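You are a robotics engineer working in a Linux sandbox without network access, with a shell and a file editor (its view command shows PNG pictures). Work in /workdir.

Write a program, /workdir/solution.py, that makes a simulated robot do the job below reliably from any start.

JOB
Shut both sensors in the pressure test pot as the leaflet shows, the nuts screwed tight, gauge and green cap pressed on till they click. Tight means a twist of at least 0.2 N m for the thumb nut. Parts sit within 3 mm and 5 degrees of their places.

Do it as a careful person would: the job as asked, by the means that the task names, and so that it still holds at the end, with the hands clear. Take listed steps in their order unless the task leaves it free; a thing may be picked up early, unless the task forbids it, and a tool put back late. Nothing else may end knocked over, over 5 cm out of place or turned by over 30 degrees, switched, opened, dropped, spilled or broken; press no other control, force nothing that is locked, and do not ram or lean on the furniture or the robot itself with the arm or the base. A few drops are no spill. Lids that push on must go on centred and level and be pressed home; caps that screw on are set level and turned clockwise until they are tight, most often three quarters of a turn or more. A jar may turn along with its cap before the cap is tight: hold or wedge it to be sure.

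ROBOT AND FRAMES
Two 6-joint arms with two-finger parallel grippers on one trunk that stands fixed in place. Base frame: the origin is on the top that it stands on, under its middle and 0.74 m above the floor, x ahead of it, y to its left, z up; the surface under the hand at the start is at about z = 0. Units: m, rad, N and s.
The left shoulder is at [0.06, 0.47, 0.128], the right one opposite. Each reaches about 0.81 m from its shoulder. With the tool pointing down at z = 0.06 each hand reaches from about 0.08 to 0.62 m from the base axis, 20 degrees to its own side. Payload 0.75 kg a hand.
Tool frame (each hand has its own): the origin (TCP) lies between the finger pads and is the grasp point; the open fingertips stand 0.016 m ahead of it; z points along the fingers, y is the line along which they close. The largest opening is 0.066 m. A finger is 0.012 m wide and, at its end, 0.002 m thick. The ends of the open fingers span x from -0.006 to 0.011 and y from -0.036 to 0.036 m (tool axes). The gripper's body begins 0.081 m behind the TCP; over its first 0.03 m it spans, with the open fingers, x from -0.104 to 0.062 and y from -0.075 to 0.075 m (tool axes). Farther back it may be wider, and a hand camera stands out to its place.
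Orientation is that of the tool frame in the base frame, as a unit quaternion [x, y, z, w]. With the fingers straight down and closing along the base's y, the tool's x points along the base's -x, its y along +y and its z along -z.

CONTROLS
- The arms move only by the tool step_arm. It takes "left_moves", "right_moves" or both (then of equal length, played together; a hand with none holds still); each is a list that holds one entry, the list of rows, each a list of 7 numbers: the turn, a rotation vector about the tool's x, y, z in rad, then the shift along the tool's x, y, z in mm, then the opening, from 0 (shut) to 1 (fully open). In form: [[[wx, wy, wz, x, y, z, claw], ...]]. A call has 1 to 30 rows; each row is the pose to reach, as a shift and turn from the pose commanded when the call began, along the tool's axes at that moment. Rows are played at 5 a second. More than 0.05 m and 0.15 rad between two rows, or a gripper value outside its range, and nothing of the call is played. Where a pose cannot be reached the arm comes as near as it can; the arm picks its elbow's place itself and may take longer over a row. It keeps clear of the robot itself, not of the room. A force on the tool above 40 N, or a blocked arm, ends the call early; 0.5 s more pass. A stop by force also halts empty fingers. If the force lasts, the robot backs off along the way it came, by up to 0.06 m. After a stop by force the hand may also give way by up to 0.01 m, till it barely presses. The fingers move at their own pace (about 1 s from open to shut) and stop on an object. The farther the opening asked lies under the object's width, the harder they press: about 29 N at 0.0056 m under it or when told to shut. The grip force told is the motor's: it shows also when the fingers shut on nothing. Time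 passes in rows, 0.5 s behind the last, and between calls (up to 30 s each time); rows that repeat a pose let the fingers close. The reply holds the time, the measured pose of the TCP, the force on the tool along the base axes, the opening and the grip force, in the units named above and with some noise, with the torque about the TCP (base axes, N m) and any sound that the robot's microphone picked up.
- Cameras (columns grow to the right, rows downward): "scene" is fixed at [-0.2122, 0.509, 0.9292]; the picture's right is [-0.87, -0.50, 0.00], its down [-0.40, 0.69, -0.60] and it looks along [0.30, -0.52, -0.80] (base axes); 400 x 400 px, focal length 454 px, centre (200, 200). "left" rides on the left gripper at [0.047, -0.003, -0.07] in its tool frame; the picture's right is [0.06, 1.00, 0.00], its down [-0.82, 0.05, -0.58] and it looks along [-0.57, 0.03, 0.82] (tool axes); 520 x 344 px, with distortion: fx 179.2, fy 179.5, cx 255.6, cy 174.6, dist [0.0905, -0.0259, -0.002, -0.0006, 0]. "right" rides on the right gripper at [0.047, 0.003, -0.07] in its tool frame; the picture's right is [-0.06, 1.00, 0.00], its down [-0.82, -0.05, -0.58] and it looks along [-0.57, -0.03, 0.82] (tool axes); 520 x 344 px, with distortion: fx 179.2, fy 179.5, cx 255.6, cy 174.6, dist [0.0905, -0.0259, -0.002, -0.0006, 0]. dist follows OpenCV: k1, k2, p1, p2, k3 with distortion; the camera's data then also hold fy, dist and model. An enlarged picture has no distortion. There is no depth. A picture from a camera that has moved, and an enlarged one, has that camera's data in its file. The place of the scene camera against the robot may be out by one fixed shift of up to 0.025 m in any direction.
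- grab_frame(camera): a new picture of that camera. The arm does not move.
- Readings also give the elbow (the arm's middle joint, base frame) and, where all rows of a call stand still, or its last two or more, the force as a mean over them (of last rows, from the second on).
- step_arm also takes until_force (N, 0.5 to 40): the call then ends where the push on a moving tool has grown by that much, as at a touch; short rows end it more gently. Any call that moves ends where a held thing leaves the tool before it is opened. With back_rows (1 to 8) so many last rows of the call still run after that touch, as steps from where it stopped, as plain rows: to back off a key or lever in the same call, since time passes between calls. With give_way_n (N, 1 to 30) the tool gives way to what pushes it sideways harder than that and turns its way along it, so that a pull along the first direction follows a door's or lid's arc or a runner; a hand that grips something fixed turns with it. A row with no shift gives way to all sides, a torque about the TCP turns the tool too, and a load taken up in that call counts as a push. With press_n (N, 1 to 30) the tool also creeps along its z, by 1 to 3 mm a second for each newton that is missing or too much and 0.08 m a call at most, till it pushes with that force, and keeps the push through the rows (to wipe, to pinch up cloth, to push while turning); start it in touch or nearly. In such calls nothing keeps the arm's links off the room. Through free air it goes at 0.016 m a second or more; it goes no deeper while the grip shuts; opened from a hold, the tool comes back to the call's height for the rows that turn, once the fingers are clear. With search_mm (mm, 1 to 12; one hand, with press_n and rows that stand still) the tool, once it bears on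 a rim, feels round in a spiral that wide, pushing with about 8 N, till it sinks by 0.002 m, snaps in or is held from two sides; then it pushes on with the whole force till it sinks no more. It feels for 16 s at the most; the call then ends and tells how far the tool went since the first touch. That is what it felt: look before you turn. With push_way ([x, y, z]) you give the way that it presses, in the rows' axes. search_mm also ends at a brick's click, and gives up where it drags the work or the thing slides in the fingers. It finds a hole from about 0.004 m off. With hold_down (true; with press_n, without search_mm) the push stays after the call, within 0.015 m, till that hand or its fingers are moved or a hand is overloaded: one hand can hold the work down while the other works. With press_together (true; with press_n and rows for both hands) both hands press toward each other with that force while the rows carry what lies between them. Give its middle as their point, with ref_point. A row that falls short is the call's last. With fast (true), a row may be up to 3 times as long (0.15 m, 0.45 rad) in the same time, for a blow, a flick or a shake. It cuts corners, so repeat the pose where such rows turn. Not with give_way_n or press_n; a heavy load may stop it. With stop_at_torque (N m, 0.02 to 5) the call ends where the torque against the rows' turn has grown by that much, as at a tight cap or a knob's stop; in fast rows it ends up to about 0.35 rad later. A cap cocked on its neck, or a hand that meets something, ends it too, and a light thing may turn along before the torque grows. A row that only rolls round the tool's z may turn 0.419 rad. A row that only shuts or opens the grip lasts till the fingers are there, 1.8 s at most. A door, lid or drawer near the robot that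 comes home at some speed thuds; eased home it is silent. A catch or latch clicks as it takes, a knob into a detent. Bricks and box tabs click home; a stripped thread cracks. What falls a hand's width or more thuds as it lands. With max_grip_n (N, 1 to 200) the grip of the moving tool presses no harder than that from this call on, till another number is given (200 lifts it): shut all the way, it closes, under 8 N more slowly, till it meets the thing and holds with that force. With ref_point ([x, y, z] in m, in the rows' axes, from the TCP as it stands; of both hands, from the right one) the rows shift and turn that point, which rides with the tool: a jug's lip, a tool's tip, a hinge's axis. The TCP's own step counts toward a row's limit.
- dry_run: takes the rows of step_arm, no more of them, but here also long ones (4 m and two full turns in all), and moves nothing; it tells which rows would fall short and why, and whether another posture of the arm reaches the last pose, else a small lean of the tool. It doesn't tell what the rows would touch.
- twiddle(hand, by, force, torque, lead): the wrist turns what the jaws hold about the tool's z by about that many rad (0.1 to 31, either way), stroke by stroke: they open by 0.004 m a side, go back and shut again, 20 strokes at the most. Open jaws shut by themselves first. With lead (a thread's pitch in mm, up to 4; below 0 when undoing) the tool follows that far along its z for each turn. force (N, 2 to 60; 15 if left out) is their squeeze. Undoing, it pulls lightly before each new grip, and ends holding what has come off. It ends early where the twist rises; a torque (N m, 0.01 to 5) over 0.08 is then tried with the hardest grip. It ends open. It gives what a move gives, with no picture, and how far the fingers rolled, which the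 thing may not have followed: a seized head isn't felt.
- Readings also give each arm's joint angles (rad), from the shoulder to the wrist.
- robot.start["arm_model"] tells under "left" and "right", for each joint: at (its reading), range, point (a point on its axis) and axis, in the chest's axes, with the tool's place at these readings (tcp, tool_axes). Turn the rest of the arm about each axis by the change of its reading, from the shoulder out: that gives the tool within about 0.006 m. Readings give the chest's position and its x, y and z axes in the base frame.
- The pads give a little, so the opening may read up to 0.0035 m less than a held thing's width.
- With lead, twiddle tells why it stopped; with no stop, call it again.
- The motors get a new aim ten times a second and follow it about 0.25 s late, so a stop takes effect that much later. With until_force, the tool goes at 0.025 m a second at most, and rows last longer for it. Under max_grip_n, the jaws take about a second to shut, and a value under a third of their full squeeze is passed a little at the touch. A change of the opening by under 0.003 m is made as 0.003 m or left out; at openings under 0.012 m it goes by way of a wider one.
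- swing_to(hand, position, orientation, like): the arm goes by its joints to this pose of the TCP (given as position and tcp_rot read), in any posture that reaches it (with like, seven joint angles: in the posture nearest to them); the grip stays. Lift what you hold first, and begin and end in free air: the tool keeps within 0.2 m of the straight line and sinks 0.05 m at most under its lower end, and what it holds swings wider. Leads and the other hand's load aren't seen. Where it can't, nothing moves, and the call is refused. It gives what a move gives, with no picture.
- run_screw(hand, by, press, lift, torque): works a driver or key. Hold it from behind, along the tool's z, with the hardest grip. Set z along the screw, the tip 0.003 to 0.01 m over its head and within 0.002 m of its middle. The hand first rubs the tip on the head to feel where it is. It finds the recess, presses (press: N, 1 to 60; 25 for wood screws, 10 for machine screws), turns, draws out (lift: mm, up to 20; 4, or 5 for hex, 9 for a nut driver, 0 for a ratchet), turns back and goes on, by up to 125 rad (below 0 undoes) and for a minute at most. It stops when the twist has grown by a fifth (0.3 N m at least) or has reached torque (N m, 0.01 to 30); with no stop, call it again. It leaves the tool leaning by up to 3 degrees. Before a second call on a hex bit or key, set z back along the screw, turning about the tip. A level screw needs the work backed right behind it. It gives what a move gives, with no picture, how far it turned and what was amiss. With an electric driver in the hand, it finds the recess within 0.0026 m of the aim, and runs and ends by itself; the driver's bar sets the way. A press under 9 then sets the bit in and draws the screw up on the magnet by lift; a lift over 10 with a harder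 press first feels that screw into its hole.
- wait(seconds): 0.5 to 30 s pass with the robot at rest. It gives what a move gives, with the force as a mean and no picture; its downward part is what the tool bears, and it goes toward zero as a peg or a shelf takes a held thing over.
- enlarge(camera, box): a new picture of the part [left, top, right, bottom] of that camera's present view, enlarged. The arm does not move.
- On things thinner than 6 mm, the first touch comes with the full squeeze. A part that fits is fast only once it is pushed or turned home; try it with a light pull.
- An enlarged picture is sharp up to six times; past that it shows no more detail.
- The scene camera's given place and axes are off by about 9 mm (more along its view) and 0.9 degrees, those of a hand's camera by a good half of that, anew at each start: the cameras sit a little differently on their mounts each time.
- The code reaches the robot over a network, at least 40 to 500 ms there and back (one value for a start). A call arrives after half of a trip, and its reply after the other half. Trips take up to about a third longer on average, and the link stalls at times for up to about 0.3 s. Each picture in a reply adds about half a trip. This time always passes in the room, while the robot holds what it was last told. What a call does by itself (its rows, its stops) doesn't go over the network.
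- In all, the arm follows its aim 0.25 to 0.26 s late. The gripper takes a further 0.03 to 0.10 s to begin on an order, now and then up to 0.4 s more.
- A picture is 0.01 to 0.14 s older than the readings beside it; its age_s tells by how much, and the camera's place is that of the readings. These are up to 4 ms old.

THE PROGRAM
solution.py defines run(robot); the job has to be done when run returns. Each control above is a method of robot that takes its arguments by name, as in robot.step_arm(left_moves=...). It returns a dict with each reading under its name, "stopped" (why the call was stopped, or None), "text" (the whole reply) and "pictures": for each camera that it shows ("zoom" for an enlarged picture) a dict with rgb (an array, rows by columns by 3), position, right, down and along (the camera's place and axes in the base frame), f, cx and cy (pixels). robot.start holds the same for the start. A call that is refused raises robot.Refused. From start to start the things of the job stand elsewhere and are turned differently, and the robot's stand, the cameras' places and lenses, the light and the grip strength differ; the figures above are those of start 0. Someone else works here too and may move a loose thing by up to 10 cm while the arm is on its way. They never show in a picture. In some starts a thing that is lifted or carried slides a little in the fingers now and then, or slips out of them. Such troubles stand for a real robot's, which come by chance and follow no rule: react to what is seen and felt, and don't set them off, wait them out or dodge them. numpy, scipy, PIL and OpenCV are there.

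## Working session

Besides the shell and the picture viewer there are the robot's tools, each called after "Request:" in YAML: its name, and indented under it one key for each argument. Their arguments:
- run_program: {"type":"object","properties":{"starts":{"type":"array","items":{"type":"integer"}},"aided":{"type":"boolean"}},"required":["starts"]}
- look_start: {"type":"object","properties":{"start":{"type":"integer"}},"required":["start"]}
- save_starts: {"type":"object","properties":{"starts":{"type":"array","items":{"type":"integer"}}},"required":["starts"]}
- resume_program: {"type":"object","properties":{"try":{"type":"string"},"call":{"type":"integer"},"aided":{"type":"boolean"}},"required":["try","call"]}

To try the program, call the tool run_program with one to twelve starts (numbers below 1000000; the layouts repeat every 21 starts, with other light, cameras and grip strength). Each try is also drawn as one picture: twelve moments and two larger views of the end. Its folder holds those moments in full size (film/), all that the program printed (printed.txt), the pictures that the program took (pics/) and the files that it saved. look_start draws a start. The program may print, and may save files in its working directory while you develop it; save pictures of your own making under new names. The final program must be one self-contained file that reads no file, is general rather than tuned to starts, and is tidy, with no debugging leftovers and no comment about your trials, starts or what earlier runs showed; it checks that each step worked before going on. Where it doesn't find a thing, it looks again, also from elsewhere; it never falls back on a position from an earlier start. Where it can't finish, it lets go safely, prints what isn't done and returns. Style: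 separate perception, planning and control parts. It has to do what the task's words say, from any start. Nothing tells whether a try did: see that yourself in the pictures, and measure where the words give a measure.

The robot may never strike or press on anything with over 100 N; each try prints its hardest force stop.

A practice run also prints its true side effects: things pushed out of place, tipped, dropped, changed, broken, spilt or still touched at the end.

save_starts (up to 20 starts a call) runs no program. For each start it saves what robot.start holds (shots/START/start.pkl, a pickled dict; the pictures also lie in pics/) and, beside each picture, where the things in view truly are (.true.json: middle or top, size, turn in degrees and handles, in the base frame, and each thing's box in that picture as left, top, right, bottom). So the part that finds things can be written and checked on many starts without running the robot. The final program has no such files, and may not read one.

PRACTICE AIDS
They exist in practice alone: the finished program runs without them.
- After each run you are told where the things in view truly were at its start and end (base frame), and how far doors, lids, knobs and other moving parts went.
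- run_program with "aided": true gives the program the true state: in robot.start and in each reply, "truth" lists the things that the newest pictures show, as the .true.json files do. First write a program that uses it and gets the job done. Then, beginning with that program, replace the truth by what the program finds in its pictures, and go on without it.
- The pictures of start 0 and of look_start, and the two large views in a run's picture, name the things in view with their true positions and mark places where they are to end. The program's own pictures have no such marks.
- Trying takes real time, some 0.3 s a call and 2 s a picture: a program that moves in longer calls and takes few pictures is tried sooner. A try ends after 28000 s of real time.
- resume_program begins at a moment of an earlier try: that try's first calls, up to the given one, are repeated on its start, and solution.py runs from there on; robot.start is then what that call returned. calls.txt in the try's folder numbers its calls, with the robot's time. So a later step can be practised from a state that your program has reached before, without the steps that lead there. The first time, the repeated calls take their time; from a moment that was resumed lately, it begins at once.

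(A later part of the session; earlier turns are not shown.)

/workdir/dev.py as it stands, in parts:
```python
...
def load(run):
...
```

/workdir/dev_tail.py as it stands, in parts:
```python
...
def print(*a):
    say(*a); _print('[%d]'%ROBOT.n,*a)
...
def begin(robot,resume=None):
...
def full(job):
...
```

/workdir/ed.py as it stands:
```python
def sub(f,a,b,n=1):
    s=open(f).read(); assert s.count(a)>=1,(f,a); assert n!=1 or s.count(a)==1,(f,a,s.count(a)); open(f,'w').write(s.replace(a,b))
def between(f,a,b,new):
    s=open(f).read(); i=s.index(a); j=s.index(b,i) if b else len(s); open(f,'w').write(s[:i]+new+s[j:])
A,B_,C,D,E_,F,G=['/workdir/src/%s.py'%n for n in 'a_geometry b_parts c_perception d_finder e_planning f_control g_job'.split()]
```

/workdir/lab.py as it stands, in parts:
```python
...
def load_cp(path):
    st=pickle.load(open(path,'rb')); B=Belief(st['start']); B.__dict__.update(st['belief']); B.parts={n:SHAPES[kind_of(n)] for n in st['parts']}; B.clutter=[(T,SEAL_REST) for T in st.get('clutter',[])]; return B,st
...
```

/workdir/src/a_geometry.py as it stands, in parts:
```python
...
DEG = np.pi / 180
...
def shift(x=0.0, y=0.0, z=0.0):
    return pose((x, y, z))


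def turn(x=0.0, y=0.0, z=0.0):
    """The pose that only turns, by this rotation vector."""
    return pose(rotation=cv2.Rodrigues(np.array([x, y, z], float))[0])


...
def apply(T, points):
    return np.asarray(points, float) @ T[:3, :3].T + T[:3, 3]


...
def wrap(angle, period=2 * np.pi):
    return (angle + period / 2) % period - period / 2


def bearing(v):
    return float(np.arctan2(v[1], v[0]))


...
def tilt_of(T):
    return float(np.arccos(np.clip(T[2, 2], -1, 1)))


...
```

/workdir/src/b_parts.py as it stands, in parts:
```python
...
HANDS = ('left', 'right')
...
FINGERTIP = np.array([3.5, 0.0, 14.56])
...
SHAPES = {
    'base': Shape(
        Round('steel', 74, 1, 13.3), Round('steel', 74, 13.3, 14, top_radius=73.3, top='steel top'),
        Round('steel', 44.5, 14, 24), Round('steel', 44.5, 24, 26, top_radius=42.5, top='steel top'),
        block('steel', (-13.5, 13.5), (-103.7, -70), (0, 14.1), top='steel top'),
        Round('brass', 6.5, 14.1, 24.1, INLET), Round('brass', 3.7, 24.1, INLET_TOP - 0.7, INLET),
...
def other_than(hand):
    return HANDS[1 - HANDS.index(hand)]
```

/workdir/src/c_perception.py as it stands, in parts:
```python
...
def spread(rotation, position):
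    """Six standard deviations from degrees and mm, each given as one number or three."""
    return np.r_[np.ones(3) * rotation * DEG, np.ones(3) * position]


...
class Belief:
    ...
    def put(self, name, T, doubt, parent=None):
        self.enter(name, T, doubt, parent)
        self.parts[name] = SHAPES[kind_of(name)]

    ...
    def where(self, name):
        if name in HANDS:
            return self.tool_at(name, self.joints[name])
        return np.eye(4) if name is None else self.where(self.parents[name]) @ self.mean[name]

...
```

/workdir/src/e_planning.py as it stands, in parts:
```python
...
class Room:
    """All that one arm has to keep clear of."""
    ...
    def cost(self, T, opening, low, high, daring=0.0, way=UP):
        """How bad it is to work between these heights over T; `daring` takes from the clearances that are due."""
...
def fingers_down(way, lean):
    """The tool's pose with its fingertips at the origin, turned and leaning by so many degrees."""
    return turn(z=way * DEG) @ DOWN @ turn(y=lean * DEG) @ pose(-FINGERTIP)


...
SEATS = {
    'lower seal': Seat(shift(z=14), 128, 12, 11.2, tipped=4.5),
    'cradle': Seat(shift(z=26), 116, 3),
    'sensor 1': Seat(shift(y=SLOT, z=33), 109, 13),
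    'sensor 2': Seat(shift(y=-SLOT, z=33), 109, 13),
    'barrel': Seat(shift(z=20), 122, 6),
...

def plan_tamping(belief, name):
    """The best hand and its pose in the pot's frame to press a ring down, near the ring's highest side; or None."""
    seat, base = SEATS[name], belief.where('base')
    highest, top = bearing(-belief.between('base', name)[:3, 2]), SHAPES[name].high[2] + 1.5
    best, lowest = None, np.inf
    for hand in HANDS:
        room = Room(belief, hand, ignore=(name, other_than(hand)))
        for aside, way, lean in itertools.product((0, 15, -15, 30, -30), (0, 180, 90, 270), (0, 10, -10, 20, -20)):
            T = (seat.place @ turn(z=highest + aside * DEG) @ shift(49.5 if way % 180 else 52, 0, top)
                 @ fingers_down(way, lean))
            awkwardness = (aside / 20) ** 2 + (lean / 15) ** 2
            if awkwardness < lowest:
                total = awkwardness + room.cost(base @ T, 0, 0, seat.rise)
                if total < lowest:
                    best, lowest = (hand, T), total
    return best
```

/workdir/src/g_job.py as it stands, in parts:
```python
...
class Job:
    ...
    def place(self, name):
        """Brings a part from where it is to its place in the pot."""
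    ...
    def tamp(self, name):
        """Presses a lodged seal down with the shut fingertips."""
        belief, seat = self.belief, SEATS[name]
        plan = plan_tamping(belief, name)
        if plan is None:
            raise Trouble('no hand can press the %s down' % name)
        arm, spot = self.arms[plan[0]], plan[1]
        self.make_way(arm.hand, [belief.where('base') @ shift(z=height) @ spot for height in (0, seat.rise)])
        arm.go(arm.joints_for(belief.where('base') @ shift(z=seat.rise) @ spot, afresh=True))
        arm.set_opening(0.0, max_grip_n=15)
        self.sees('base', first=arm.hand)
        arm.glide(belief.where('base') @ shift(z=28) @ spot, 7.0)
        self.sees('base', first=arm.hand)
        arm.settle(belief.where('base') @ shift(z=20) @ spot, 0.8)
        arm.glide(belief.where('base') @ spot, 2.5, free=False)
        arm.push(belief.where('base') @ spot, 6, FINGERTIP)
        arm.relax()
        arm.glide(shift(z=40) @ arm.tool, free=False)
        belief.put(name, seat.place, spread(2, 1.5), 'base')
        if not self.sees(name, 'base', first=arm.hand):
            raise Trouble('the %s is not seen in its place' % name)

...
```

```bash
cd /workdir && cat mk.sh && ls && cat dev_head.py dev_tail.py 2>/dev/null; cat ed.py; cat m.sh; cat lab.py
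```

```text
#!/bin/bash
# mk.sh experiment.py : builds solution.py = src + dev harness + experiment
cd /workdir; cat src/*.py dev_head.py dev_tail.py $1 > solution.py; python3 -c "import solution"
calls.py
dev.py
dev_head.py
dev_tail.py
e10.py
e11.py
e12.py
e6.py
e7.py
e8.py
e9.py
ed.py
hk2.py
hk_sup.py
hk_yaw.py
hook.py
kin_005_start0.pkl
kin_005_start1.pkl
lab.py
m.sh
mk.sh
mont.py
moved.py
old
p1.py
p2.py
p3.py
pics
rp.py
runs
shots
sim.py
slides.py
solution.py
src
start0
t1.py
t10.py
t11.py
t12.py
t13.py
t14.py
t15.py
t16.py
t17.py
t18.py
t19.py
t2.py
t20.py
t21.py
t22.py
t23.py
t24.py
t3.py
t30.py
t31.py
t32.py
t33.py
t34.py
t4.py
t40.py
t41.py
t42.py
t43.py
t44.py
t45.py
t46.py
t47.py
t48.py
t5.py
t50.py
t51.out
t51.py
t52.py
t6.py
t60.py
t61.py
t7.py
t8.py
t9.py
v
x.py
xlib.py


# ---------------------------------------------------------------- dev harness (not part of the final program)
import pickle, time, os, traceback
np.set_printoptions(precision=2,suppress=True,linewidth=170)
DM=np.array([1/DEG]*3+[1]*3)
TN={'test pot base':'base','lower seal':'lower seal','upper seal':'upper seal','sensor cradle':'cradle','clear barrel':'barrel','pot lid':'lid','thumb nut':'nut','pressure gauge':'gauge','inlet cap':'cap','finished sensor':'sensor','sensor holder':'holder','leaflet':'leaflet'}
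def truth_pose(t):
    c=np.array(t['centre'])*1000
    T=shift(c[0],c[1],t['foot_top_z'][0]*1000)@turn(z=t['yaw']*DEG)
    return T@shift(y=15) if TN[t['name']]=='base' else T
class Logged:
    def __init__(s,robot,n=0):
        s._r=robot; s.t=0; s.start=robot.start; s.n=n; s.log=[]; s.truth=list(robot.start.get('truth') or []); s.last=s.truth; s.Refused=robot.Refused
    def __getattr__(s,k):
        f=getattr(s._r,k)
        def call(**kw):
            s.n+=1
            r=f(**kw); s.t=r.get('t',s.t)
            if r.get('truth'): s.truth+=r['truth']; s.last=r['truth']
            q=dict(r); q['pictures']={c:{a:b for a,b in p.items() if a!='rgb'} for c,p in (r.get('pictures') or {}).items()}
            s.log.append((s.n,k,kw,q))
            if r.get('stopped') and 'torque grew' not in r['stopped']: print('STOPPED',r['stopped'][:110])
            if r.get('heard'): say('HEARD',r['heard'])
            return r
        return call
def patch(cls,name):
    def deco(fn):
        orig=getattr(cls,name)
        setattr(cls,name,lambda self,*a,**k: fn(orig,self,*a,**k))
    return deco

# ---------------------------------------------------------------- dev reporting
ROBOT=None; LOG=None; _print=print
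def say(*a):
    _print('[%d|%.0fs]'%(ROBOT.n,ROBOT.t),*a,file=LOG,flush=True)
def print(*a):
    say(*a); _print('[%d]'%ROBOT.n,*a)
def truth_for(B,name):
    c=[t for t in ROBOT.last if TN.get(t['name'])==kind_of(name)]
    if not c: return {}
    mid=apply(B.where(name),SHAPES[kind_of(name)].middle)
    t=min(c,key=lambda t:length(np.array(t['centre'])*1000-mid))
    return {k:v for k,v in t.items() if k in('centre','tilt','yaw','foot_top_z')}
FITS=[]
@patch(Eyes,'good')
def _(orig,self,fit):
    ok=orig(self,fit); FITS.append((fit,ok)); return ok
def show_fits(tag,names):
    last={f.name:(f,ok) for f,ok in FITS}
    say(tag,' '.join('%s%s:%d/%.2f/%.0f'%('' if ok else '!',n,f.count,f.share,f.surprise) for n,(f,ok) in last.items() if n in names or (f.count>=20 and not ok and f.share<0.3)))
    if FITS:
        im=np.clip(FITS[0][0].view.colour,0,255).astype(np.uint8)
        for n,(f,ok) in last.items():
            if hasattr(f,'outline'):
                for p,a in zip(f.outline.pixels,f.agreeing): cv2.circle(im,tuple(np.round(p*16).astype(int)),14,((0,255,0) if ok else (255,255,0)) if a else (255,0,255),-1,cv2.LINE_AA,4)
        cv2.imwrite('fit_%03d.jpg'%ROBOT.n,im[...,::-1])
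@patch(Eyes,'look')
def _(orig,self,camera,*names):
    FITS.clear(); seen=orig(self,camera,*names); show_fits('  look '+camera,names); return seen
@patch(Finder,'take_stock')
def _(orig,self,view,*a):
    FITS.clear(); orig(self,view,*a); show_fits('  stock '+view.camera,()); say('  votes',{n:v for n,v in self.votes.items() if n in self.belief.parts})
@patch(Arm,'settle')
def _(orig,self,T,within,*a,**k):
    n=ROBOT.n; r=orig(self,T,within,*a,**k); o,an=self.miss(T)
    if not r: say('  settle',within,r,'tries',ROBOT.n-n,o,'%.2f deg'%(an/DEG))
    return r
@patch(Arm,'approach')
def _(orig,self,T,beyond=0.0,free=True,way=UP):
    r=orig(self,T,beyond,free,way)
    if beyond:
        for n in self.belief.carried_by(self.hand): say('  peck',n,JOB.offset(n),'F',self.reply[self.hand+'_contact_force'])
    return r
@patch(Arm,'push')
def _(orig,self,T,force,point):
    r=orig(self,T,force,point); o,an=self.miss(T)
    say('  push',force,[JOB.offset(n) for n in self.belief.carried_by(self.hand)],'miss',o,'%.2f deg'%(an/DEG),'F',self.reply[self.hand+'_contact_force'],self.heard); return r
@patch(Job,'pick')
def _(orig,self,name,plan,seat):
    hand,grasp,place=plan; T=self.belief.where(name)@grasp
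    say('pick',name,hand,'at',T[:3,3],'lean %.0f'%((np.pi-tilt_of(T))/DEG),'to',place[:3,3])
    arm=orig(self,name,plan,seat)
    say('held: width %.1f'%arm.width,'vs plan',step_of(grasp@self.belief.mean[name])*DM); return arm
@patch(Job,'tamp')
def _(orig,self,name):
    print('tamp',name,self.offset(name),'%.1f'%(tilt_of(self.belief.between('base',name))/DEG)); orig(self,name); say('tamped',self.offset(name))
@patch(Job,'inspect')
def _(orig,self,arm,name):
    B=self.belief; before=B.between('base',name)
    try: orig(self,arm,name)
    finally: say('inspect',name,self.offset(name),'tilt %.2f'%(tilt_of(B.between('base',name))/DEG),'change',step_of(inverse(before)@B.between('base',name))*DM)
@patch(Job,'release')
def _(orig,self,arm,name,*a):
    say('release',name,name!='base' and self.offset(name),'F',arm.reply[arm.hand+'_contact_force']); return orig(self,arm,name,*a)
@patch(Job,'stroke')
def _(orig,self,arm,name,low,angle,*a,**k):
    k0=len(ROBOT.log); B=self.belief; b0=B.where('base')
    try: return orig(self,arm,name,low,angle,*a,**k)
    finally:
        rs=[r for n,kind,kw,r in ROBOT.log[k0:] if 'stop_at_torque' in kw]
        if rs: r=rs[-1]; say('stroke',name,arm.hand,'low %.1f by %.2f turned %.2f'%(low,angle,arm.chain.handed*r[arm.hand+'_joint angles'][6]-low),'w %.1f'%(r[arm.hand+'_gripper_width']*1e3),'Tz',r[arm.hand+'_ft_torque'][2],'stop' if r['stopped'] else '','gap %.2f'%self.gap_under(name),'pot',(step_of(inverse(b0)@B.where('base'))*DM)[2:5],'lid tilt %.1f'%(tilt_of(B.between('base','lid'))/DEG))
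@patch(Job,'attempt')
def _(orig,self,step,name):
    B=self.belief; checkpoint(self,'%02d'%len(self.steps)); say('=====',self.steps[0][0])
    try: orig(self,step,name)
    finally:
        finish(self,False)
        if name=='base': say('DONE? base',B.where(name)[:3,3],truth_for(B,name))
        elif name in B.parts: say('DONE?',name,self.offset(name),'tilt %.1f'%(tilt_of(B.between('base',name))/DEG),'yaw %.1f'%(bearing(B.between('base',name)[:3,0])/DEG),'truth',truth_for(B,name))
@patch(Finder,'review')
def _(orig,self,views):
    r=orig(self,views); say('review %.2f'%r); return r
@patch(Job,'get_bearings')
def _(orig,self):
    if self.finder is None:
        orig(self); report(self)
def report(job):
    B=job.belief; out=[]
    for n in B.parts:
        c=[truth_pose(t) for t in ROBOT.truth[::-1] if TN.get(t['name'])==kind_of(n)]
        if c: out.append('%s %s'%(n,np.round((B.where(n)-min(c,key=lambda T:length(T[:3,3]-B.where(n)[:3,3])))[:3,3],0)))
    say('errors',' '.join(out))
    for h in HANDS: say('  ',h,B.mean[h+' joints']/DEG,'cam',step_of(inverse(B.mounts[h])@B.mean[h+' camera'])*DM,'fr',job.arms[h].friction.state.T[0]*1e3,job.arms[h].friction.state.T[1])
def checkpoint(job,tag):
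    B=job.belief
    st=dict(n=ROBOT.n,belief={k:v for k,v in B.__dict__.items() if k not in('chains','parts','cache','clutter')},clutter=[T for T,_ in B.clutter],parts=list(B.parts),start={k:v for k,v in FIRST.items()},
            arms={h:dict(command=a.command,opening=a.opening,fs=a.friction.state,fc=a.friction.cov) for h,a in job.arms.items()},
            extra={k:v for k,v in job.__dict__.items() if k not in('belief','eyes','arms','robot','finder','steps')},left=len(job.steps),votes=job.finder.votes)
    pickle.dump(st,open('cp_%s.pkl'%tag.replace(' ','_'),'wb')); say('CHECKPOINT',tag)
def begin(robot,resume=None):
    global ROBOT,FIRST,LOG,JOB
    LOG=open('log.txt','w'); ROBOT=Logged(robot); FIRST=robot.start
    if not resume:
        JOB=Job(ROBOT); return JOB
    st=pickle.load(open(resume,'rb')); FIRST=ROBOT.start=st['start']; ROBOT.n=st['n']
    JOB=job=Job(ROBOT); B=job.belief; B.__dict__.update(st['belief']); B.parts={n:SHAPES[kind_of(n)] for n in st['parts']}; job.__dict__.update(st['extra']); B.clutter=[(T,SEAL_REST) for T in st.get('clutter',[])]
    job.finder=Finder(B,job.eyes); job.finder.votes=st.get('votes') or {n:3 for n in B.parts}; job.steps=job.steps[-st.get('left',0):]
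    for h,a in job.arms.items():
        d=st['arms'][h]; a.command,a.opening,a.friction.state,a.friction.cov=d['command'],d['opening'],d['fs'],d['fc']
    return job
@patch(Job,'recover')
def _(orig,self,name):
    say('recover',name,'believed',self.belief.where(name)[:3,3],self.belief.parents[name],'truth',[(t['centre'],t['tilt']) for t in ROBOT.last if TN.get(t['name'])==kind_of(name)]); orig(self,name)
def finish(job,rep=True):
    if rep: report(job)
    pickle.dump(ROBOT.log,open('log.pkl','wb'))
def full(job):
    try:
        try: job.do()
        except Exception as t: print('Giving up:',repr(t)); say(traceback.format_exc())
        job.retire()
        print('Not done: %d steps from %s'%(len(job.steps),job.steps[0][0]) if job.steps else 'The pot is shut.')
    except Exception: print(traceback.format_exc()[-400:]); say(traceback.format_exc())
    finish(job)
def sub(f,a,b,n=1):
    s=open(f).read(); assert s.count(a)>=1,(f,a); assert n!=1 or s.count(a)==1,(f,a,s.count(a)); open(f,'w').write(s.replace(a,b))
def between(f,a,b,new):
    s=open(f).read(); i=s.index(a); j=s.index(b,i) if b else len(s); open(f,'w').write(s[:i]+new+s[j:])
A,B_,C,D,E_,F,G=['/workdir/src/%s.py'%n for n in 'a_geometry b_parts c_perception d_finder e_planning f_control g_job'.split()]
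#!/bin/bash
# m.sh run cols n1 n2 ... : montage of fit pictures (f) or raw (prefix r)
python3 - "$@" <<'PY'
import sys,cv2,glob,numpy as np
sys.path.insert(0,'/workdir')
if any(a[0]=='r' for a in sys.argv[3:]):
    from lab import replay
    R={n:r.get('file') for n,k,kw,r in replay(sys.argv[1])}
run=glob.glob('/workdir/runs/%s*'%sys.argv[1])[0]; cols=int(sys.argv[2]); ims=[]
for a in sys.argv[3:]:
    f=R[int(a[1:])] if a[0]=='r' else '%s/fit_%03d.jpg'%(run,int(a))
    im=cv2.imread(f); im=np.zeros((347,520,3),np.uint8) if im is None else im; im=cv2.resize(im,(520,347)) if im.shape[:2]!=(347,520) else im
    im=(255*(im/255.)**0.75).astype(np.uint8); cv2.putText(im,a,(3,14),0,0.5,(0,255,255),1); ims.append(im)
while len(ims)%cols: ims.append(ims[0]*0)
cv2.imwrite('/workdir/v/a.png',np.vstack([np.hstack(ims[i:i+cols]) for i in range(0,len(ims),cols)]))
PY
# offline helpers around the src parts
import pickle, glob, os, sys, time
for _f in sorted(glob.glob('/workdir/src/*.py')): exec(compile(open(_f).read(),_f,'exec'))
np.set_printoptions(precision=2,suppress=True,linewidth=170)
TN={'test pot base':'base','lower seal':'lower seal','upper seal':'upper seal','sensor cradle':'cradle','clear barrel':'barrel','pot lid':'lid','thumb nut':'nut','pressure gauge':'gauge','inlet cap':'cap','finished sensor':'sensor','sensor holder':'holder'}
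def truth_poses(truths):
    P={}
    for tr in truths:
        for t in tr or []:
            if t['name'] not in TN: continue
            k=TN[t['name']]; c=np.array(t['centre'])*1000
            T=shift(c[0],c[1],t['foot_top_z'][0]*1000)@turn(z=t['yaw']*DEG)
            if k=='base': T=T@shift(y=15)
            same=[n for n in P if kind_of(n)==k]
            if any(length(P[n][:2,3]-T[:2,3])<8 for n in same): continue
            P[k+(' %d'%(len(same)+1) if k in('nut','sensor') else '')]=T
    return P
def draw(rgb,fits,scale=1):
    im=cv2.resize(rgb,None,fx=scale,fy=scale,interpolation=cv2.INTER_CUBIC)
    for f in fits:
        if not hasattr(f,'outline'): continue
        for p,ok in zip(f.outline.pixels,f.agreeing):
            cv2.circle(im,tuple(np.round(((p+.5)*scale-.5)*16).astype(int)),12,(0,255,0) if ok else (255,0,255),-1,cv2.LINE_AA,4)
    return im
def sheet(ims,cols,name='v/a.png'):
    h=max(i.shape[0] for i in ims); w=max(i.shape[1] for i in ims)
    ims=[np.pad(i,((0,h-i.shape[0]),(0,w-i.shape[1]),(0,0))) for i in ims]
    while len(ims)%cols: ims.append(ims[0]*0)
    cv2.imwrite(name,np.vstack([np.hstack(ims[i:i+cols]) for i in range(0,len(ims),cols)])[...,::-1])
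DM=np.array([1/DEG]*3+[1]*3)
def wire(im,v,Tc,T,shape,col=(0,255,255),sp=3):
    A=inverse(Tc)@T; eye=inverse(A)[:3,3]
    P=apply(A,np.vstack([s.edges(eye,sp)[0] for s in shape.solids])); P=P[P[:,2]>5]
    for p in v.pixels(P):
        if abs(p).max()<3000: cv2.circle(im,tuple(np.round(p*16).astype(int)),8,col,-1,cv2.LINE_AA,4)
    return im
def load_cp(path):
    st=pickle.load(open(path,'rb')); B=Belief(st['start']); B.__dict__.update(st['belief']); B.parts={n:SHAPES[kind_of(n)] for n in st['parts']}; B.clutter=[(T,SEAL_REST) for T in st.get('clutter',[])]; return B,st
def replay(run):
    run=sorted(glob.glob('/workdir/runs/%s*'%run))[0]; L=pickle.load(open(run+'/log.pkl','rb'))
    files=sorted(glob.glob(run+'/pics/*_zoom.png'),key=lambda f:int(os.path.basename(f).split('_')[0])); E=[x for x in L if x[1]=='enlarge']
    for x,f in zip(E,files[len(files)-len(E):]): x[3]['file']=f
    return L
def picture(r):
    p=dict(r['pictures']['zoom']); p['rgb']=cv2.imread(r['file'])[...,::-1].copy(); return p
def gam(rgb,g=.6): return (255*(np.clip(rgb,0,255)/255)**g).astype(np.uint8)
import types as _t; _M=_t.ModuleType('<run_path>'); _M.__dict__.update(globals()); sys.modules['<run_path>']=_M
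```

```bash
cd /workdir && grep -v '\]   look\|votes\|stock\|errors\|\]    left\|\]    right\|stroke' runs/051_start42/log.txt | cut -c1-220 | head -70; ls runs/051_start42 | head -40
```

```text
[8|15s] review 1.00
[12|27s] review 1.00
[16|39s] review 1.00
[20|51s] review 1.00
[21|51s] CHECKPOINT 22
[21|51s] ===== make room round the base
[21|51s] DONE? base [211.46 -22.21  -0.27] {}
[21|51s] CHECKPOINT 21
[21|51s] ===== put in the lower seal
[21|51s] pick lower seal left at [ 70.55 174.31  26.05] lean 9 to [211.42 -22.15  13.73]
[33|78s] held: width 5.5 vs plan [-0.06  0.4   1.03 -1.37  2.12 -0.6 ]
[36|85s] inspect lower seal [ -3.68  -0.83 131.05] tilt 0.60 change [-0.58 -0.53  0.16  0.02  3.03  3.55]
[42|98s] inspect lower seal [ 2.49 -0.07 19.64] tilt 4.39 change [-0.07 -0.09 -3.06  0.13 -2.43  0.26]
[50|117s] release lower seal [0.1  1.45 8.55] F [0.6, -1.3, -1.0]
[54|120s] tamp lower seal [0.17 0.36 4.27] 5.6
[54|120s] Trouble: no hand can press the lower seal down
[54|120s] recover lower seal believed [210.58 -22.29  17.79] base truth []
[58|125s] tamp lower seal [0.17 0.35 4.3 ] 5.5
[58|125s] Trouble: no hand can press the lower seal down
[58|125s] recover lower seal believed [210.56 -22.33  17.82] base truth []
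[62|129s] tamp lower seal [0.19 0.36 4.3 ] 5.5
[62|129s] Trouble: no hand can press the lower seal down
[62|129s] recover lower seal believed [210.54 -22.36  17.81] base truth []
[66|134s] tamp lower seal [0.18 0.36 4.3 ] 5.5
[66|134s] Trouble: no hand can press the lower seal down
[66|134s] recover lower seal believed [210.52 -22.36  17.81] base truth []
[70|138s] tamp lower seal [0.19 0.35 4.3 ] 5.5
[70|138s] Trouble: no hand can press the lower seal down
[70|138s] recover lower seal believed [210.5  -22.38  17.82] base truth []
[74|143s] tamp lower seal [0.19 0.34 4.3 ] 5.5
[74|143s] Trouble: no hand can press the lower seal down
[74|143s] DONE? lower seal [0.19 0.34 4.3 ] tilt 5.5 yaw 90.1 truth {}
[74|143s] Giving up: Trouble('all tries with the lower seal have failed')
[74|143s] Traceback (most recent call last):
  File "solution.py", line 2443, in full
    try: job.do()
         ~~~~~~^^
  File "solution.py", line 1799, in do
    self.attempt(*self.steps[0][1:])
    ~~~~~~~~~~~~^^^^^^^^^^^^^^^^^^^^
  File "solution.py", line 2323, in <lambda>
    setattr(cls,name,lambda self,*a,**k: fn(orig,self,*a,**k))
                                         ~~^^^^^^^^^^^^^^^^^^
  File "solution.py", line 2399, in _
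    try: orig(self,step,name)
         ~~~~^^^^^^^^^^^^^^^^
  File "solution.py", line 1810, in attempt
    raise Trouble('all tries with the %s have failed' % name)
<run_path>.Trouble: all tries with the lower seal have failed

[78|158s] Not done: 21 steps from put in the lower seal
calls.txt
cp_21.pkl
cp_22.pkl
film
film.png
fit_006.jpg
fit_008.jpg
fit_010.jpg
fit_012.jpg
fit_014.jpg
fit_016.jpg
fit_018.jpg
fit_020.jpg
fit_021.jpg
fit_025.jpg
fit_028.jpg
fit_033.jpg
fit_035.jpg
fit_036.jpg
fit_041.jpg
fit_042.jpg
fit_053.jpg
fit_054.jpg
fit_057.jpg
fit_058.jpg
fit_061.jpg
fit_062.jpg
fit_065.jpg
fit_066.jpg
fit_069.jpg
fit_070.jpg
fit_073.jpg
fit_074.jpg
log.pkl
log.txt
pics
printed.txt
solution.py
```

```bash
cd /workdir && cat rp.py | head -60; ./m.sh 051_start42 2 53 54 r53 r54
```

```text
# offline replay of a run's replies through the current code: rp.py RUN [last call]
import sys,os,pickle,glob,subprocess,cv2
run=sys.argv[1]; last=int(sys.argv[2]) if len(sys.argv)>2 else 10**9
os.chdir('/workdir'); from lab import replay,picture
L=replay(run); d=sorted(glob.glob('/workdir/runs/%s*'%run))[0]
src=open(d+'/solution.py').read() if os.environ.get('OLD') else ''.join(open(f).read() for f in sorted(glob.glob('src/*.py'))+['dev_head.py','dev_tail.py'])
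import types; M=types.ModuleType('<run_path>'); sys.modules['<run_path>']=M; exec(compile(src,'solution.py','exec'),M.__dict__)
cps=sorted(glob.glob(d+'/cp_*.pkl')); st=pickle.load(open(cps[-1],'rb')) if cps else {'start':pickle.load(open('shots/%s/start.pkl'%d.split('start')[-1],'rb'))}
class End(BaseException): pass
class Fake:
    class Refused(Exception): pass
    start=st['start']; i=0
    def __getattr__(s,k):
        def call(**kw):
            if s.i>=min(len(L),last) or L[s.i][1]!=k: raise End('diverged at %d: %s'%(s.i+1,k))
            r=dict(L[s.i][3]); s.i+=1
            if k=='enlarge': r['pictures']={'zoom':picture(r)}
            return r
        return call
RP='/workdir/runs/rp'+os.environ.get('RP',''); os.makedirs(RP,exist_ok=True); os.chdir(RP)
if len(sys.argv)>3: exec(open('/workdir/'+sys.argv[3]).read(),M.__dict__)
job=M.begin(Fake())
try: job.do()
except End as e: print(e)
M.report(job)
```

View /workdir/v/a.png

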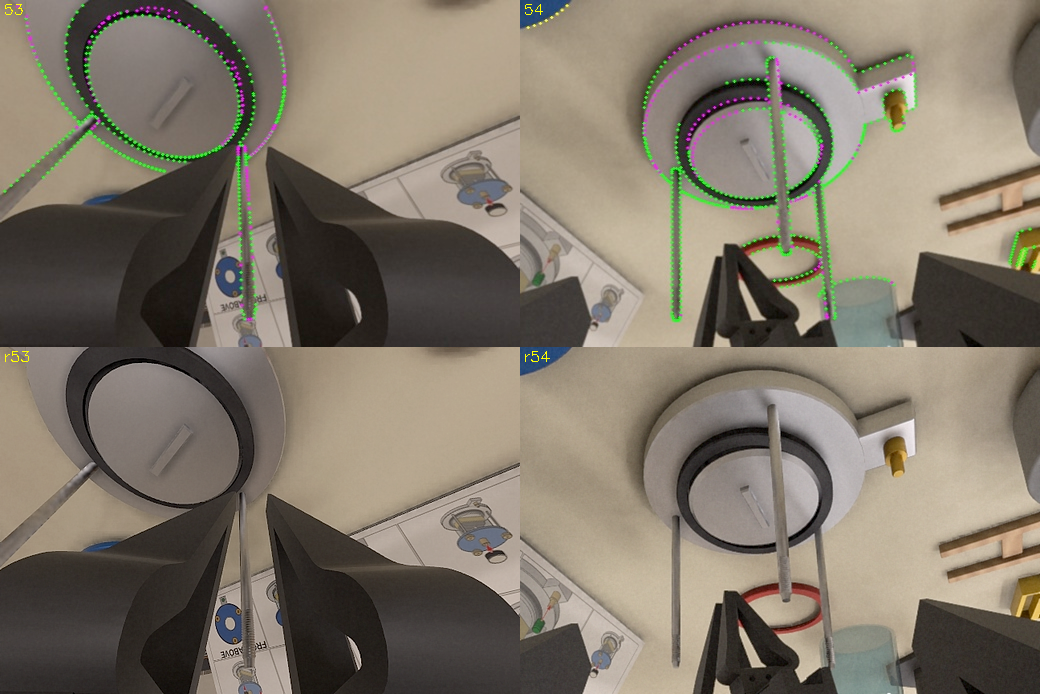

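```bash
cd /workdir && cat > t62.py <<'EOF'
from lab import *
B,st=load_cp('runs/051_start42/cp_21.pkl')
name='lower seal'; seat=SEATS[name]; base=B.where('base')
B.put(name,seat.place,spread(1,1),'base')
top=7.5
for az in range(0,120,10):
    out=[]
    for hand in HANDS:
        room=Room(B,hand,ignore=(name,other_than(hand)))
        for way in (0,180,90,270,45,135,225,315):
            for lean in (0,10,-10,20,-20,30,-30):
                T=seat.place@turn(z=(az+30)*DEG)@shift(49.5 if way%180 else 52,0,top)@fingers_down(way,lean)
                c=room.cost(base@T,0,0,seat.rise)
                if c<np.inf: out.append((round(c,1),hand[0],way,lean))
    print(az+30,len(out),sorted(out)[:7])
EOF
python3 t62.py
```

```text
30 9 [(np.float64(0.1), 'r', 180, -30), (np.float64(0.2), 'r', 0, 30), (np.float64(0.6), 'r', 0, 20), (np.float64(0.7), 'r', 180, -20), (np.float64(2.1), 'r', 0, 10), (np.float64(4.6), 'r', 180, -10), (np.float64(6.9), 'r', 90, 0)]
40 6 [(np.float64(0.2), 'r', 0, 30), (np.float64(0.3), 'r', 180, -30), (np.float64(1.3), 'r', 0, 20), (np.float64(1.8), 'r', 180, -20), (np.float64(5.0), 'r', 0, 10), (np.float64(5.8), 'r', 90, -10)]
50 7 [(np.float64(1.8), 'r', 0, 30), (np.float64(3.0), 'r', 180, -30), (np.float64(4.2), 'r', 90, -10), (np.float64(4.5), 'r', 0, 20), (np.float64(4.7), 'r', 180, -20), (np.float64(5.9), 'r', 315, 30), (np.float64(8.2), 'r', 135, -30)]
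60 4 [(np.float64(3.8), 'r', 135, -30), (np.float64(3.8), 'r', 315, 30), (np.float64(5.5), 'r', 0, 30), (np.float64(7.3), 'r', 315, 20)]
70 3 [(np.float64(5.0), 'r', 135, -30), (np.float64(5.9), 'r', 315, 30), (np.float64(7.8), 'r', 315, 20)]
80 0 []
90 0 []
100 0 []
110 3 [(np.float64(5.0), 'l', 225, -30), (np.float64(5.9), 'l', 45, 30), (np.float64(7.8), 'l', 45, 20)]
120 4 [(np.float64(3.7), 'l', 45, 30), (np.float64(3.8), 'l', 225, -30), (np.float64(5.7), 'l', 0, 30), (np.float64(7.3), 'l', 45, 20)]
130 8 [(np.float64(1.9), 'l', 0, 30), (np.float64(3.1), 'l', 180, -30), (np.float64(4.2), 'l', 270, -10), (np.float64(4.3), 'r', 270, -10), (np.float64(4.5), 'l', 0, 20), (np.float64(4.7), 'l', 180, -20), (np.float64(5.8), 'l', 45, 30)]
140 7 [(np.float64(0.2), 'l', 0, 30), (np.float64(0.3), 'l', 180, -30), (np.float64(1.3), 'l', 0, 20), (np.float64(1.8), 'l', 180, -20), (np.float64(5.0), 'l', 0, 10), (np.float64(5.8), 'l', 270, -10), (np.float64(5.9), 'r', 270, -10)]
```

```bash
cd /workdir && grep -H "STOPPED" runs/0{38,44,45,46,47,48,49,50,51}_*/printed.txt 2>/dev/null | grep -i "left the\|held" | cut -c1-170; ls runs | tr '\n' ' '; cat calls.py
```

```text
runs/047_start32/printed.txt:[503] STOPPED stopped in row 8 (right hand): the held thing left the tool; the commanded pose is now the measured one
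runs/049_start24/printed.txt:[383] STOPPED stopped in row 7 (right hand): the held thing left the tool; the commanded pose is now the measured one
runs/051_start41/printed.txt:[138] STOPPED stopped in row 6 (left hand): the held thing left the tool; the commanded pose is now the measured one
runs/051_start43/printed.txt:[61] STOPPED stopped in row 7 (left hand): the held thing left the tool; the commanded pose is now the measured one
runs/051_start44/printed.txt:[169] STOPPED stopped in row 7 (left hand): the held thing left the tool; the commanded pose is now the measured one
runs/051_start44/printed.txt:[195] STOPPED stopped in row 6 (left hand): the held thing left the tool; the commanded pose is now the measured one
runs/051_start45/printed.txt:[58] STOPPED stopped in row 13 (left hand): the held thing left the tool; the commanded pose is now the measured one
runs/051_start48/printed.txt:[614] STOPPED stopped in row 9 (right hand): the held thing left the tool; the commanded pose is now the measured one
runs/051_start52/printed.txt:[405] STOPPED stopped in row 7 (right hand): the held thing left the tool; the commanded pose is now the measured one
002_start0 003_start0 004_start0 005_start0 005_start1 006_start0 007_start0 008_start0 009_start0 009_start1 010_start0 011_start1 012_start0 013_start0 014_start0 015_start8 016_start8 017_start0 018_start0 019_start0 020_start0 021_start0 022_start0 023_start0 024_start0 025_start0 026_start0 027_start0 028_start0 029_start0 030_start0 031_start0 032_start0 033_start0 034_start0 035_start1 035_start12 035_start15 035_start3 035_start7 035_start8 036_start0 037_start0 038_start0 038_start1 038_start2 038_start3 039_start1 039_start2 039_start3 039_start4 039_start5 039_start6 039_start7 039_start8 040_start2 041_start2 042_start2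 043_start2 044_start12 044_start15 044_start3 044_start5 045_start12 046_start25 046_start32 046_start33 046_start36 047_start25 047_start32 047_start33 047_start36 048_start22 048_start26 048_start27 048_start28 048_start30 048_start31 048_start34 048_start35 049_start21 049_start23 049_start24 049_start29 049_start37 049_start38 049_start39 049_start40 049_start46 049_start53 049_start54 049_start57 051_start20 051_start41 051_start42 051_start43 051_start44 051_start45 051_start47 051_start48 051_start49 051_start50 051_start51 051_start52 rp rp_22 rp_26 rp_27 rp_28 rp_30 rp_31 rp_34 rp_35 import pickle,sys,numpy as np
np.set_printoptions(precision=3,suppress=True,linewidth=200)
run,hand,a,b=sys.argv[1],sys.argv[2],int(sys.argv[3]),int(sys.argv[4])
L=pickle.load(open('runs/%s/log.pkl'%run,'rb'))
for n,k,kw,r in L:
    if a<=n<=b:
        o={x:y for x,y in kw.items() if 'moves' not in x}
        mv=[x for x in kw if 'moves' in x]
        if hand+'_position' in r:
            print(n,k,mv and (mv[0],len(kw[mv[0]][0])),o,'p',np.round(np.array(r[hand+'_position'])*1e3,1),'q',np.array(r[hand+'_joint angles'])[[0,1,3,4,5,6]],'F',r[hand+'_contact_force'],'T',r[hand+'_ft_torque'],'w',r[hand+'_gripper_width'],(r.get('stopped') or '')[:60])
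            if len(sys.argv)>5 and mv: print(np.array(kw[mv[0]][0])); print(r['text'][:int(sys.argv[5])])
        else: print(n,k,o)
```

```bash
cd /workdir && grep -v '\]   look\|votes\|errors\|\]    left\|\]    right\|stroke' runs/051_start48/log.txt | cut -c1-200 | sed -n '/press on the gauge/,$p' | head -60; python3 calls.py 051_start48 right 603 618
```

```text
[601|1249s] ===== press on the gauge
[601|1249s] pick gauge right at [   5.2  -255.39   44.02] lean 15 to [203.12  18.99 131.98]
[613|1272s] held: width 48.8 vs plan [-0.47  0.2  -0.26  0.35 -0.14 -0.69]
[614|1276s] STOPPED stopped in row 9 (right hand): the held thing left the tool; the commanded pose is now the measured one
[616|1278s] Trouble: the right arm was stopped on its way
[616|1278s] recover gauge believed [ 51.39 -98.24 110.03] right truth []
[624|1295s]   stock right !gauge:52/0.27/2
[626|1299s]   stock right !gauge:42/0.10/2
[628|1304s]   stock right 
[630|1309s]   stock right !gauge:44/0.18/0
[632|1316s]   stock left 
[634|1323s]   stock left 
[636|1330s]   stock right 
[638|1336s]   stock right !gauge:32/0.25/0
[641|1346s]   stock right !gauge:62/0.24/0
[644|1356s]   stock right 
[646|1360s]   stock left !gauge:28/0.21/1
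[648|1366s]   stock left 
[650|1370s]   stock left 
[652|1375s]   stock right 
[654|1379s]   stock left !gauge:55/0.20/0
[656|1384s]   stock left 
[658|1392s]   stock left 
[660|1396s]   stock left 
[660|1396s] Trouble: the gauge is not to be found
[660|1396s] recover gauge believed [465.14 227.47   5.  ] None truth []
[664|1402s]   stock left !gauge:62/0.21/0
[666|1406s]   stock left !gauge:28/0.21/1
[668|1412s]   stock left 
[670|1417s]   stock left 
[673|1427s]   stock left 
[675|1434s]   stock left 
[677|1439s]   stock right 
[679|1446s]   stock left 
[681|1450s]   stock right 
[683|1456s]   stock left 
[685|1461s]   stock left 
[687|1466s]   stock right !gauge:47/0.30/0
[689|1471s]   stock right !gauge:31/0.26/0
[691|1478s]   stock right !gauge:44/0.25/0
[694|1488s]   stock right 
[697|1497s]   stock right 
[699|1502s]   stock right 
[701|1507s]   stock right !gauge:63/0.25/0
[701|1507s] Trouble: the gauge is not to be found
[701|1507s] recover gauge believed [ -19.83 -198.32    5.  ] None truth []
[705|1513s]   stock right 
[707|1517s]   stock right !gauge:32/0.22/2
[709|1521s]   stock right 
[711|1528s]   stock right 
[713|1535s]   stock right 
[715|1540s]   stock right 
[717|1545s]   stock left 
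[719|1549s]   stock right !gauge:33/0.24/2
[721|1556s]   stock right !gauge:35/0.23/1
[723|1564s]   stock left 
[725|1570s]   stock right 
[727|1578s]   stock left !gauge:28/0.21/0
[729|1584s]   stock left 
[732|1593s]   stock left 
603 step_arm ('right_moves', 17) {} p [   0.7 -248.   101.5] q [ 2.058 -0.407  2.44  -0.307  1.03  -1.639] F [-0.2, 2.3, -1.1] T [-0.08, 0.06, -0.03] w 0.0421 
604 step_arm ('right_moves', 1) {} p [   0.5 -248.2  101.4] q [ 2.059 -0.407  2.44  -0.305  1.03  -1.637] F [-0.8, 1.7, 0.5] T [-0.16, -0.18, -0.06] w 0.064 
605 enlarge {'camera': 'right', 'box': [201, 104, 320, 182]}
606 step_arm ('right_moves', 6) {} p [   0.6 -248.9   79.8] q [ 2.059 -0.361  2.485 -0.321  0.948 -1.602] F [2.1, -2.7, -2.5] T [0.22, 0.12, 0.07] w 0.064 
607 step_arm ('right_moves', 7) {} p [  -0.6 -248.    71.7] q [ 2.061 -0.339  2.499 -0.332  0.913 -1.592] F [-1.5, 1.1, 1.2] T [-0.18, -0.19, -0.04] w 0.064 
608 enlarge {'camera': 'right', 'box': [190, 105, 330, 197]}
609 step_arm ('right_moves', 5) {} p [  -0.9 -247.9   54. ] q [ 2.061 -0.291  2.532 -0.353  0.836 -1.557] F [-0.6, 1.1, 0.2] T [-0.11, -0.22, -0.03] w 0.064 
610 step_arm ('right_moves', 7) {} p [  -1.4 -247.9   46.1] q [ 2.059 -0.269  2.546 -0.36   0.799 -1.552] F [1.8, -3.7, -1.1] T [0.16, 0.13, 0.09] w 0.064 
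611 step_arm ('right_moves', 1) {'max_grip_n': 200} p [  -1.2 -247.8   46.2] q [ 2.058 -0.269  2.545 -0.356  0.799 -1.555] F [-1.1, -1.0, -0.2] T [-0.13, -0.16, 0.01] w 0.0488 
612 step_arm ('right_moves', 7) {} p [  -0.9 -247.4   77.7] q [ 2.054 -0.351  2.485 -0.316  0.934 -1.62 ] F [0.0, 2.4, -2.5] T [0.0, 0.05, 0.01] w 0.0488 
613 enlarge {'camera': 'right', 'box': [176, 106, 343, 216]}
614 step_arm ('right_moves', 19) {} p [ 43.9 -94.3 152.5] q [ 1.73  -0.024  1.881 -0.243  1.122 -2.07 ] F [0.3, 1.9, 1.2] T [-0.17, -0.08, -0.05] w 0.0 stopped in row 9 (right hand): the held thing left the tool;
615 swing_to [] {'hand': 'left', 'position': [0.16141061985547317, 0.18321648379792577, 0.2163544422928253], 'orientation': [0.5350871261514697, 0.7647200974473228, -0.2216585832092256, 0.28240469627256015], 'like': [1.1940069998650422, -0.6139047155276651, 0.0, 2.338141304465689, 0.08675172296293474, 0.7041978688195655, -0.07232627906234652]} p [ 43.9 -94.3 152.4] q [ 1.73  -0.024  1.883 -0.243  1.122 -2.07 ] F [-0.8, 1.9, 0.5] T [-0.2, -0.06, -0.04] w 0.0 
616 swing_to [] {'hand': 'right', 'position': [0.04407910247191489, -0.09314505209011989, 0.15981883399963337], 'orientation': [0.9223526226052156, 0.3580880623157521, 0.1272781650138383, -0.06956182797296874], 'like': [1.7293007369321531, -0.02440500232498533, 0.0, 1.882078518861856, -0.24272373731609426, 1.121727104106364, -2.0696885482510683]} p [ 43.9 -94.4 152.4] q [ 1.73  -0.024  1.883 -0.243  1.122 -2.07 ] F [1.0, 0.2, 0.0] T [-0.03, 0.02, -0.01] w 0.0 
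617 step_arm ('left_moves', 2) {} p [ 43.9 -94.3 152.4] q [ 1.73  -0.024  1.883 -0.243  1.122 -2.07 ] F [-0.4, -0.2, -0.1] T [-0.03, -0.05, -0.01] w 0.0 
618 step_arm ('right_moves', 2) {} p [ 43.9 -94.3 152.4] q [ 1.73  -0.024  1.883 -0.243  1.122 -2.07 ] F [-0.3, -0.6, 0.4] T [-0.01, -0.05, -0.03] w 0.0 
```

```bash
cd /workdir && python3 - <<'EOF'
import json,glob
f=sorted(glob.glob('shots/0/pics/*.true.json'))[1]
print(f); d=json.load(open(f)); 
for t in (d if isinstance(d,list) else d.get('things',d))[:4]: print(t)
EOF
grep -A12 "left the tool" runs/047_start32/log.txt | grep -v "look\|votes" | cut -c1-200 | head -8; grep -B3 -A12 "left the tool" runs/049_start24/log.txt | grep -v "look\|votes" | cut -c1-200 | head -12
```

```text
shots/0/pics/000_right.true.json
{'name': 'test pot base', 'centre': [0.195, -0.022, 0.065], 'size': [0.148, 0.178, 0.13], 'yaw': -90.0, 'tilt': 0, 'foot_top_z': [0.0, 0.13], 'box': [466, -10, 527, 42]}
{'name': 'lower seal', 'centre': [0.031, 0.144, 0.012], 'size': [0.105, 0.105, 0.006], 'yaw': -80.0, 'tilt': 0, 'foot_top_z': [0.009, 0.015]}
{'name': 'sensor cradle', 'centre': [-0.01, 0.258, 0.01], 'size': [0.074, 0.042, 0.02], 'yaw': -88.0, 'tilt': 0, 'foot_top_z': [0.0, 0.02]}
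{'name': 'finished sensor', 'centre': [0.041, -0.19, 0.038], 'size': [0.068, 0.012, 0.068], 'yaw': -68.0, 'tilt': 0, 'foot_top_z': [0.004, 0.072]}
[503|983s] STOPPED stopped in row 8 (right hand): the held thing left the tool; the commanded pose is now the measured one
[506|986s] stroke nut 3 right low -2.7 by 5.40 turned 2.70 w 0.0 Tz -0.03 stop gap 5.97 pot [0. 0. 0.] lid tilt 0.3
[506|986s] Trouble: the fingers missed the nut 3
[506|986s] recover nut 3 believed [166.71 -53.   127.18] base truth [([0.18, 0.056, 0.129], 0), ([0.168, -0.051, 0.134], 0), ([0.266, -0.008, 0.129], 0)]
[522|1013s] stroke nut 3 right low -2.7 by 5.40 turned 5.39 w 22.6 Tz 0.0  gap 5.31 pot [-0.22  0.1  -0.31] lid tilt 0.3
[529|1027s] stroke nut 3 right low -2.7 by 5.40 turned 5.39 w 22.6 Tz 0.02  gap 4.50 pot [ 0.05 -0.08  0.04] lid tilt 0.3
[371|732s] pick nut 2 right at [ 141.85 -336.49   15.74] lean 30 to [170.22  40.62 121.18]
[383|758s] STOPPED stopped in row 7 (right hand): the held thing left the tool; the commanded pose is now the measured one
[385|760s] Trouble: the nut 2 is not in the hand
[385|760s] recover nut 2 believed [ 136.54 -345.38   30.62] right truth [([0.16, -0.337, 0.008], 0), ([0.268, -0.005, 0.129], 0), ([0.288, -0.346, 0.008], 0)]
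[392|770s]   stock right 
[394|774s]   stock right 
[394|774s] pick nut 2 right at [ 169.63 -335.87   17.07] lean 22 to [170.27  40.37 121.17]
[406|795s] held: width 22.3 vs plan [-0.32  0.55  0.12  0.77  0.27 -0.36]
```

```bash
cd /workdir && python3 - <<'EOF'
from ed import *
between(E_,"def plan_tamping(belief, name):",None,'''def plan_tamping(belief, name, daring=0.0):
    """The best hand and its pose in the pot's frame to press a ring down, near the ring's highest side; or None."""
    seat, base = SEATS[name], belief.where('base')
    highest, top = bearing(-belief.between('base', name)[:3, 2]), SHAPES[name].high[2] + 1.5
    styles = sorted(((aside / 15) ** 2 + (lean / 20) ** 2, aside, way, lean) for aside, way, lean in itertools.product(
        range(-50, 51, 10), range(0, 360, 45), range(-40, 41, 10)))
    best, lowest = None, np.inf
    for hand in HANDS:
        room = Room(belief, hand, ignore=(name, other_than(hand)))
        for awkwardness, aside, way, lean in styles:
            if awkwardness >= lowest:
                break
            T = (seat.place @ turn(z=highest + aside * DEG) @ shift(49.5 + 2.5 * abs(np.cos(way * DEG)), 0, top)
                 @ fingers_down(way, lean))
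            total = awkwardness + room.cost(base @ T, 0, 0, seat.rise, daring)
            if total < lowest:
                best, lowest = (hand, T), total
    return best
''')
sub(G,"plan = plan_tamping(belief, name)\n","plan = plan_tamping(belief, name) or plan_tamping(belief, name, 3.0)\n")
EOF
cat > t62.py <<'EOF'
from lab import *
for run in ('051_start42','051_start50','051_start41'):
  B,st=load_cp('runs/%s/cp_21.pkl'%run)
  name='lower seal'; seat=SEATS[name]; base=B.where('base')
  for az in range(0,360,30):
    B.put(name,seat.place@turn(z=az*DEG)@shift(z=4)@turn(y=-5*DEG),spread(1,1),'base')
    t=time.time(); p=plan_tamping(B,name)
    if p: tip=apply(p[1],FINGERTIP); print(run,az,p[0],'aside %.0f'%(wrap(bearing(tip)-az*DEG)/DEG),'lean %.0f'%(180-tilt_of(p[1])/DEG),'%.1fs'%(time.time()-t))
    else: print(run,az,None)
EOF
python3 t62.py
```

```text
051_start42 0 right aside -0 lean 40 7.4s
051_start42 30 right aside -0 lean 20 5.8s
051_start42 60 right aside -20 lean 20 7.6s
051_start42 90 left aside 20 lean 40 6.3s
051_start42 120 left aside 20 lean 20 5.1s
051_start42 150 left aside 0 lean 20 2.2s
051_start42 180 left aside 0 lean 40 4.6s
051_start42 210 left aside -20 lean 40 6.7s
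051_start42 240 left aside 20 lean 20 6.1s
051_start42 270 left aside -0 lean 20 2.2s
051_start42 300 right aside -20 lean 30 5.7s
051_start42 330 right aside 20 lean 40 7.1s
051_start50 0 left aside 20 lean 20 6.1s
051_start50 30 left aside -10 lean 20 4.4s
051_start50 60 left aside -10 lean 10 6.2s
051_start50 90 right aside 40 lean 10 11.1s
051_start50 120 right aside 10 lean 10 6.6s
051_start50 150 right aside -0 lean 20 4.7s
051_start50 180 right aside -10 lean 10 5.8s
051_start50 210 left aside 20 lean 40 7.9s
051_start50 240 left aside 20 lean 20 4.0s
051_start50 270 left aside 0 lean 20 1.7s
051_start50 300 left aside -20 lean 20 4.2s
051_start50 330 left aside 20 lean 40 7.4s
051_start41 0 right aside -0 lean 40 5.3s
051_start41 30 right aside 0 lean 20 4.4s
051_start41 60 right aside -20 lean 20 5.6s
051_start41 90 left aside 20 lean 40 6.4s
051_start41 120 left aside -0 lean 40 3.8s
051_start41 150 left aside 0 lean 20 1.9s
051_start41 180 left aside 0 lean 40 4.0s
051_start41 210 left aside -20 lean 40 6.1s
051_start41 240 left aside 20 lean 20 4.0s
051_start41 270 left aside -0 lean 20 2.2s
051_start41 300 left aside -20 lean 30 6.2s
051_start41 330 right aside 20 lean 40 7.9s
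```

```bash
cd /workdir && cat > e20.py <<'EOF'
def run(robot):
    job=begin(robot,'/workdir/runs/051_start42/cp_21.pkl'); job.steps=job.steps[:1]; full(job)
EOF
./mk.sh e20.py
```

```text
(no output)
```

Request:
resume_program:
  try: "051_start42"
  call: 21
  aided: true

```text
start 42: the program ran to its end; ended at 121 s after 31 calls; force stops 0; side effects: none; picture: runs/052_start42/film.png
truly, at the start (base frame, m): test pot base middle [0.195, -0.022, 0.065], turned -90.0 degrees; lower seal middle [0.031, 0.144, 0.012], turned -80.0 degrees; sensor cradle middle [-0.01, 0.258, 0.01], turned -88.0 degrees; finished sensor middle [0.041, -0.19, 0.038], turned -68.0 degrees; finished sensor middle [0.072, -0.177, 0.038], turned -68.0 degrees; clear barrel middle [0.189, 0.306, 0.045], turned -89.0 degrees; upper seal middle [0.254, 0.171, 0.004], turned -85.0 degrees; pot lid middle [0.273, -0.213, 0.018], turned -80.0 degrees; thumb nut middle [0.216, -0.366, 0.008], turned -96.0 degrees; thumb nut middle [0.164, -0.373, 0.008], turned -81.0 degrees; thumb nut middle [0.292, -0.349, 0.008], turned -85.0 degrees; pressure gauge middle [0.085, -0.254, 0.027], turned -68.0 degrees; inlet cap middle [0.099, -0.336, 0.007], turned -66.0 degrees; leaflet middle [0.499, -0.048, 0.133], turned -98.0 degrees; seal rest middle [0.031, 0.144, 0.005], turned -80.0 degrees; sensor holder middle [0.068, -0.212, 0.008], turned -68.0 degrees
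truly, at the end (base frame, m): test pot base middle [0.195, -0.022, 0.065], turned -90.0 degrees; lower seal middle [0.21, -0.021, 0.017], turned -81.0 degrees; sensor cradle middle [-0.01, 0.258, 0.01], turned -88.0 degrees; finished sensor middle [0.041, -0.19, 0.038], turned -68.0 degrees; finished sensor middle [0.072, -0.177, 0.038], turned -68.0 degrees; clear barrel middle [0.189, 0.306, 0.045], turned -89.0 degrees; upper seal middle [0.254, 0.171, 0.004], turned -85.0 degrees; pot lid middle [0.273, -0.213, 0.018], turned -80.0 degrees; thumb nut middle [0.216, -0.366, 0.008], turned -96.0 degrees; thumb nut middle [0.164, -0.373, 0.008], turned -81.0 degrees; thumb nut middle [0.292, -0.349, 0.008], turned -85.0 degrees; pressure gauge middle [0.085, -0.254, 0.027], turned -68.0 degrees; inlet cap middle [0.099, -0.336, 0.007], turned -66.0 degrees; leaflet middle [0.499, -0.048, 0.133], turned -98.0 degrees; sensor holder middle [0.068, -0.212, 0.008], turned -68.0 degrees; seal rest middle [0.03, 0.145, 0.005], turned -81.0 degrees
[52] The pot is shut.
```

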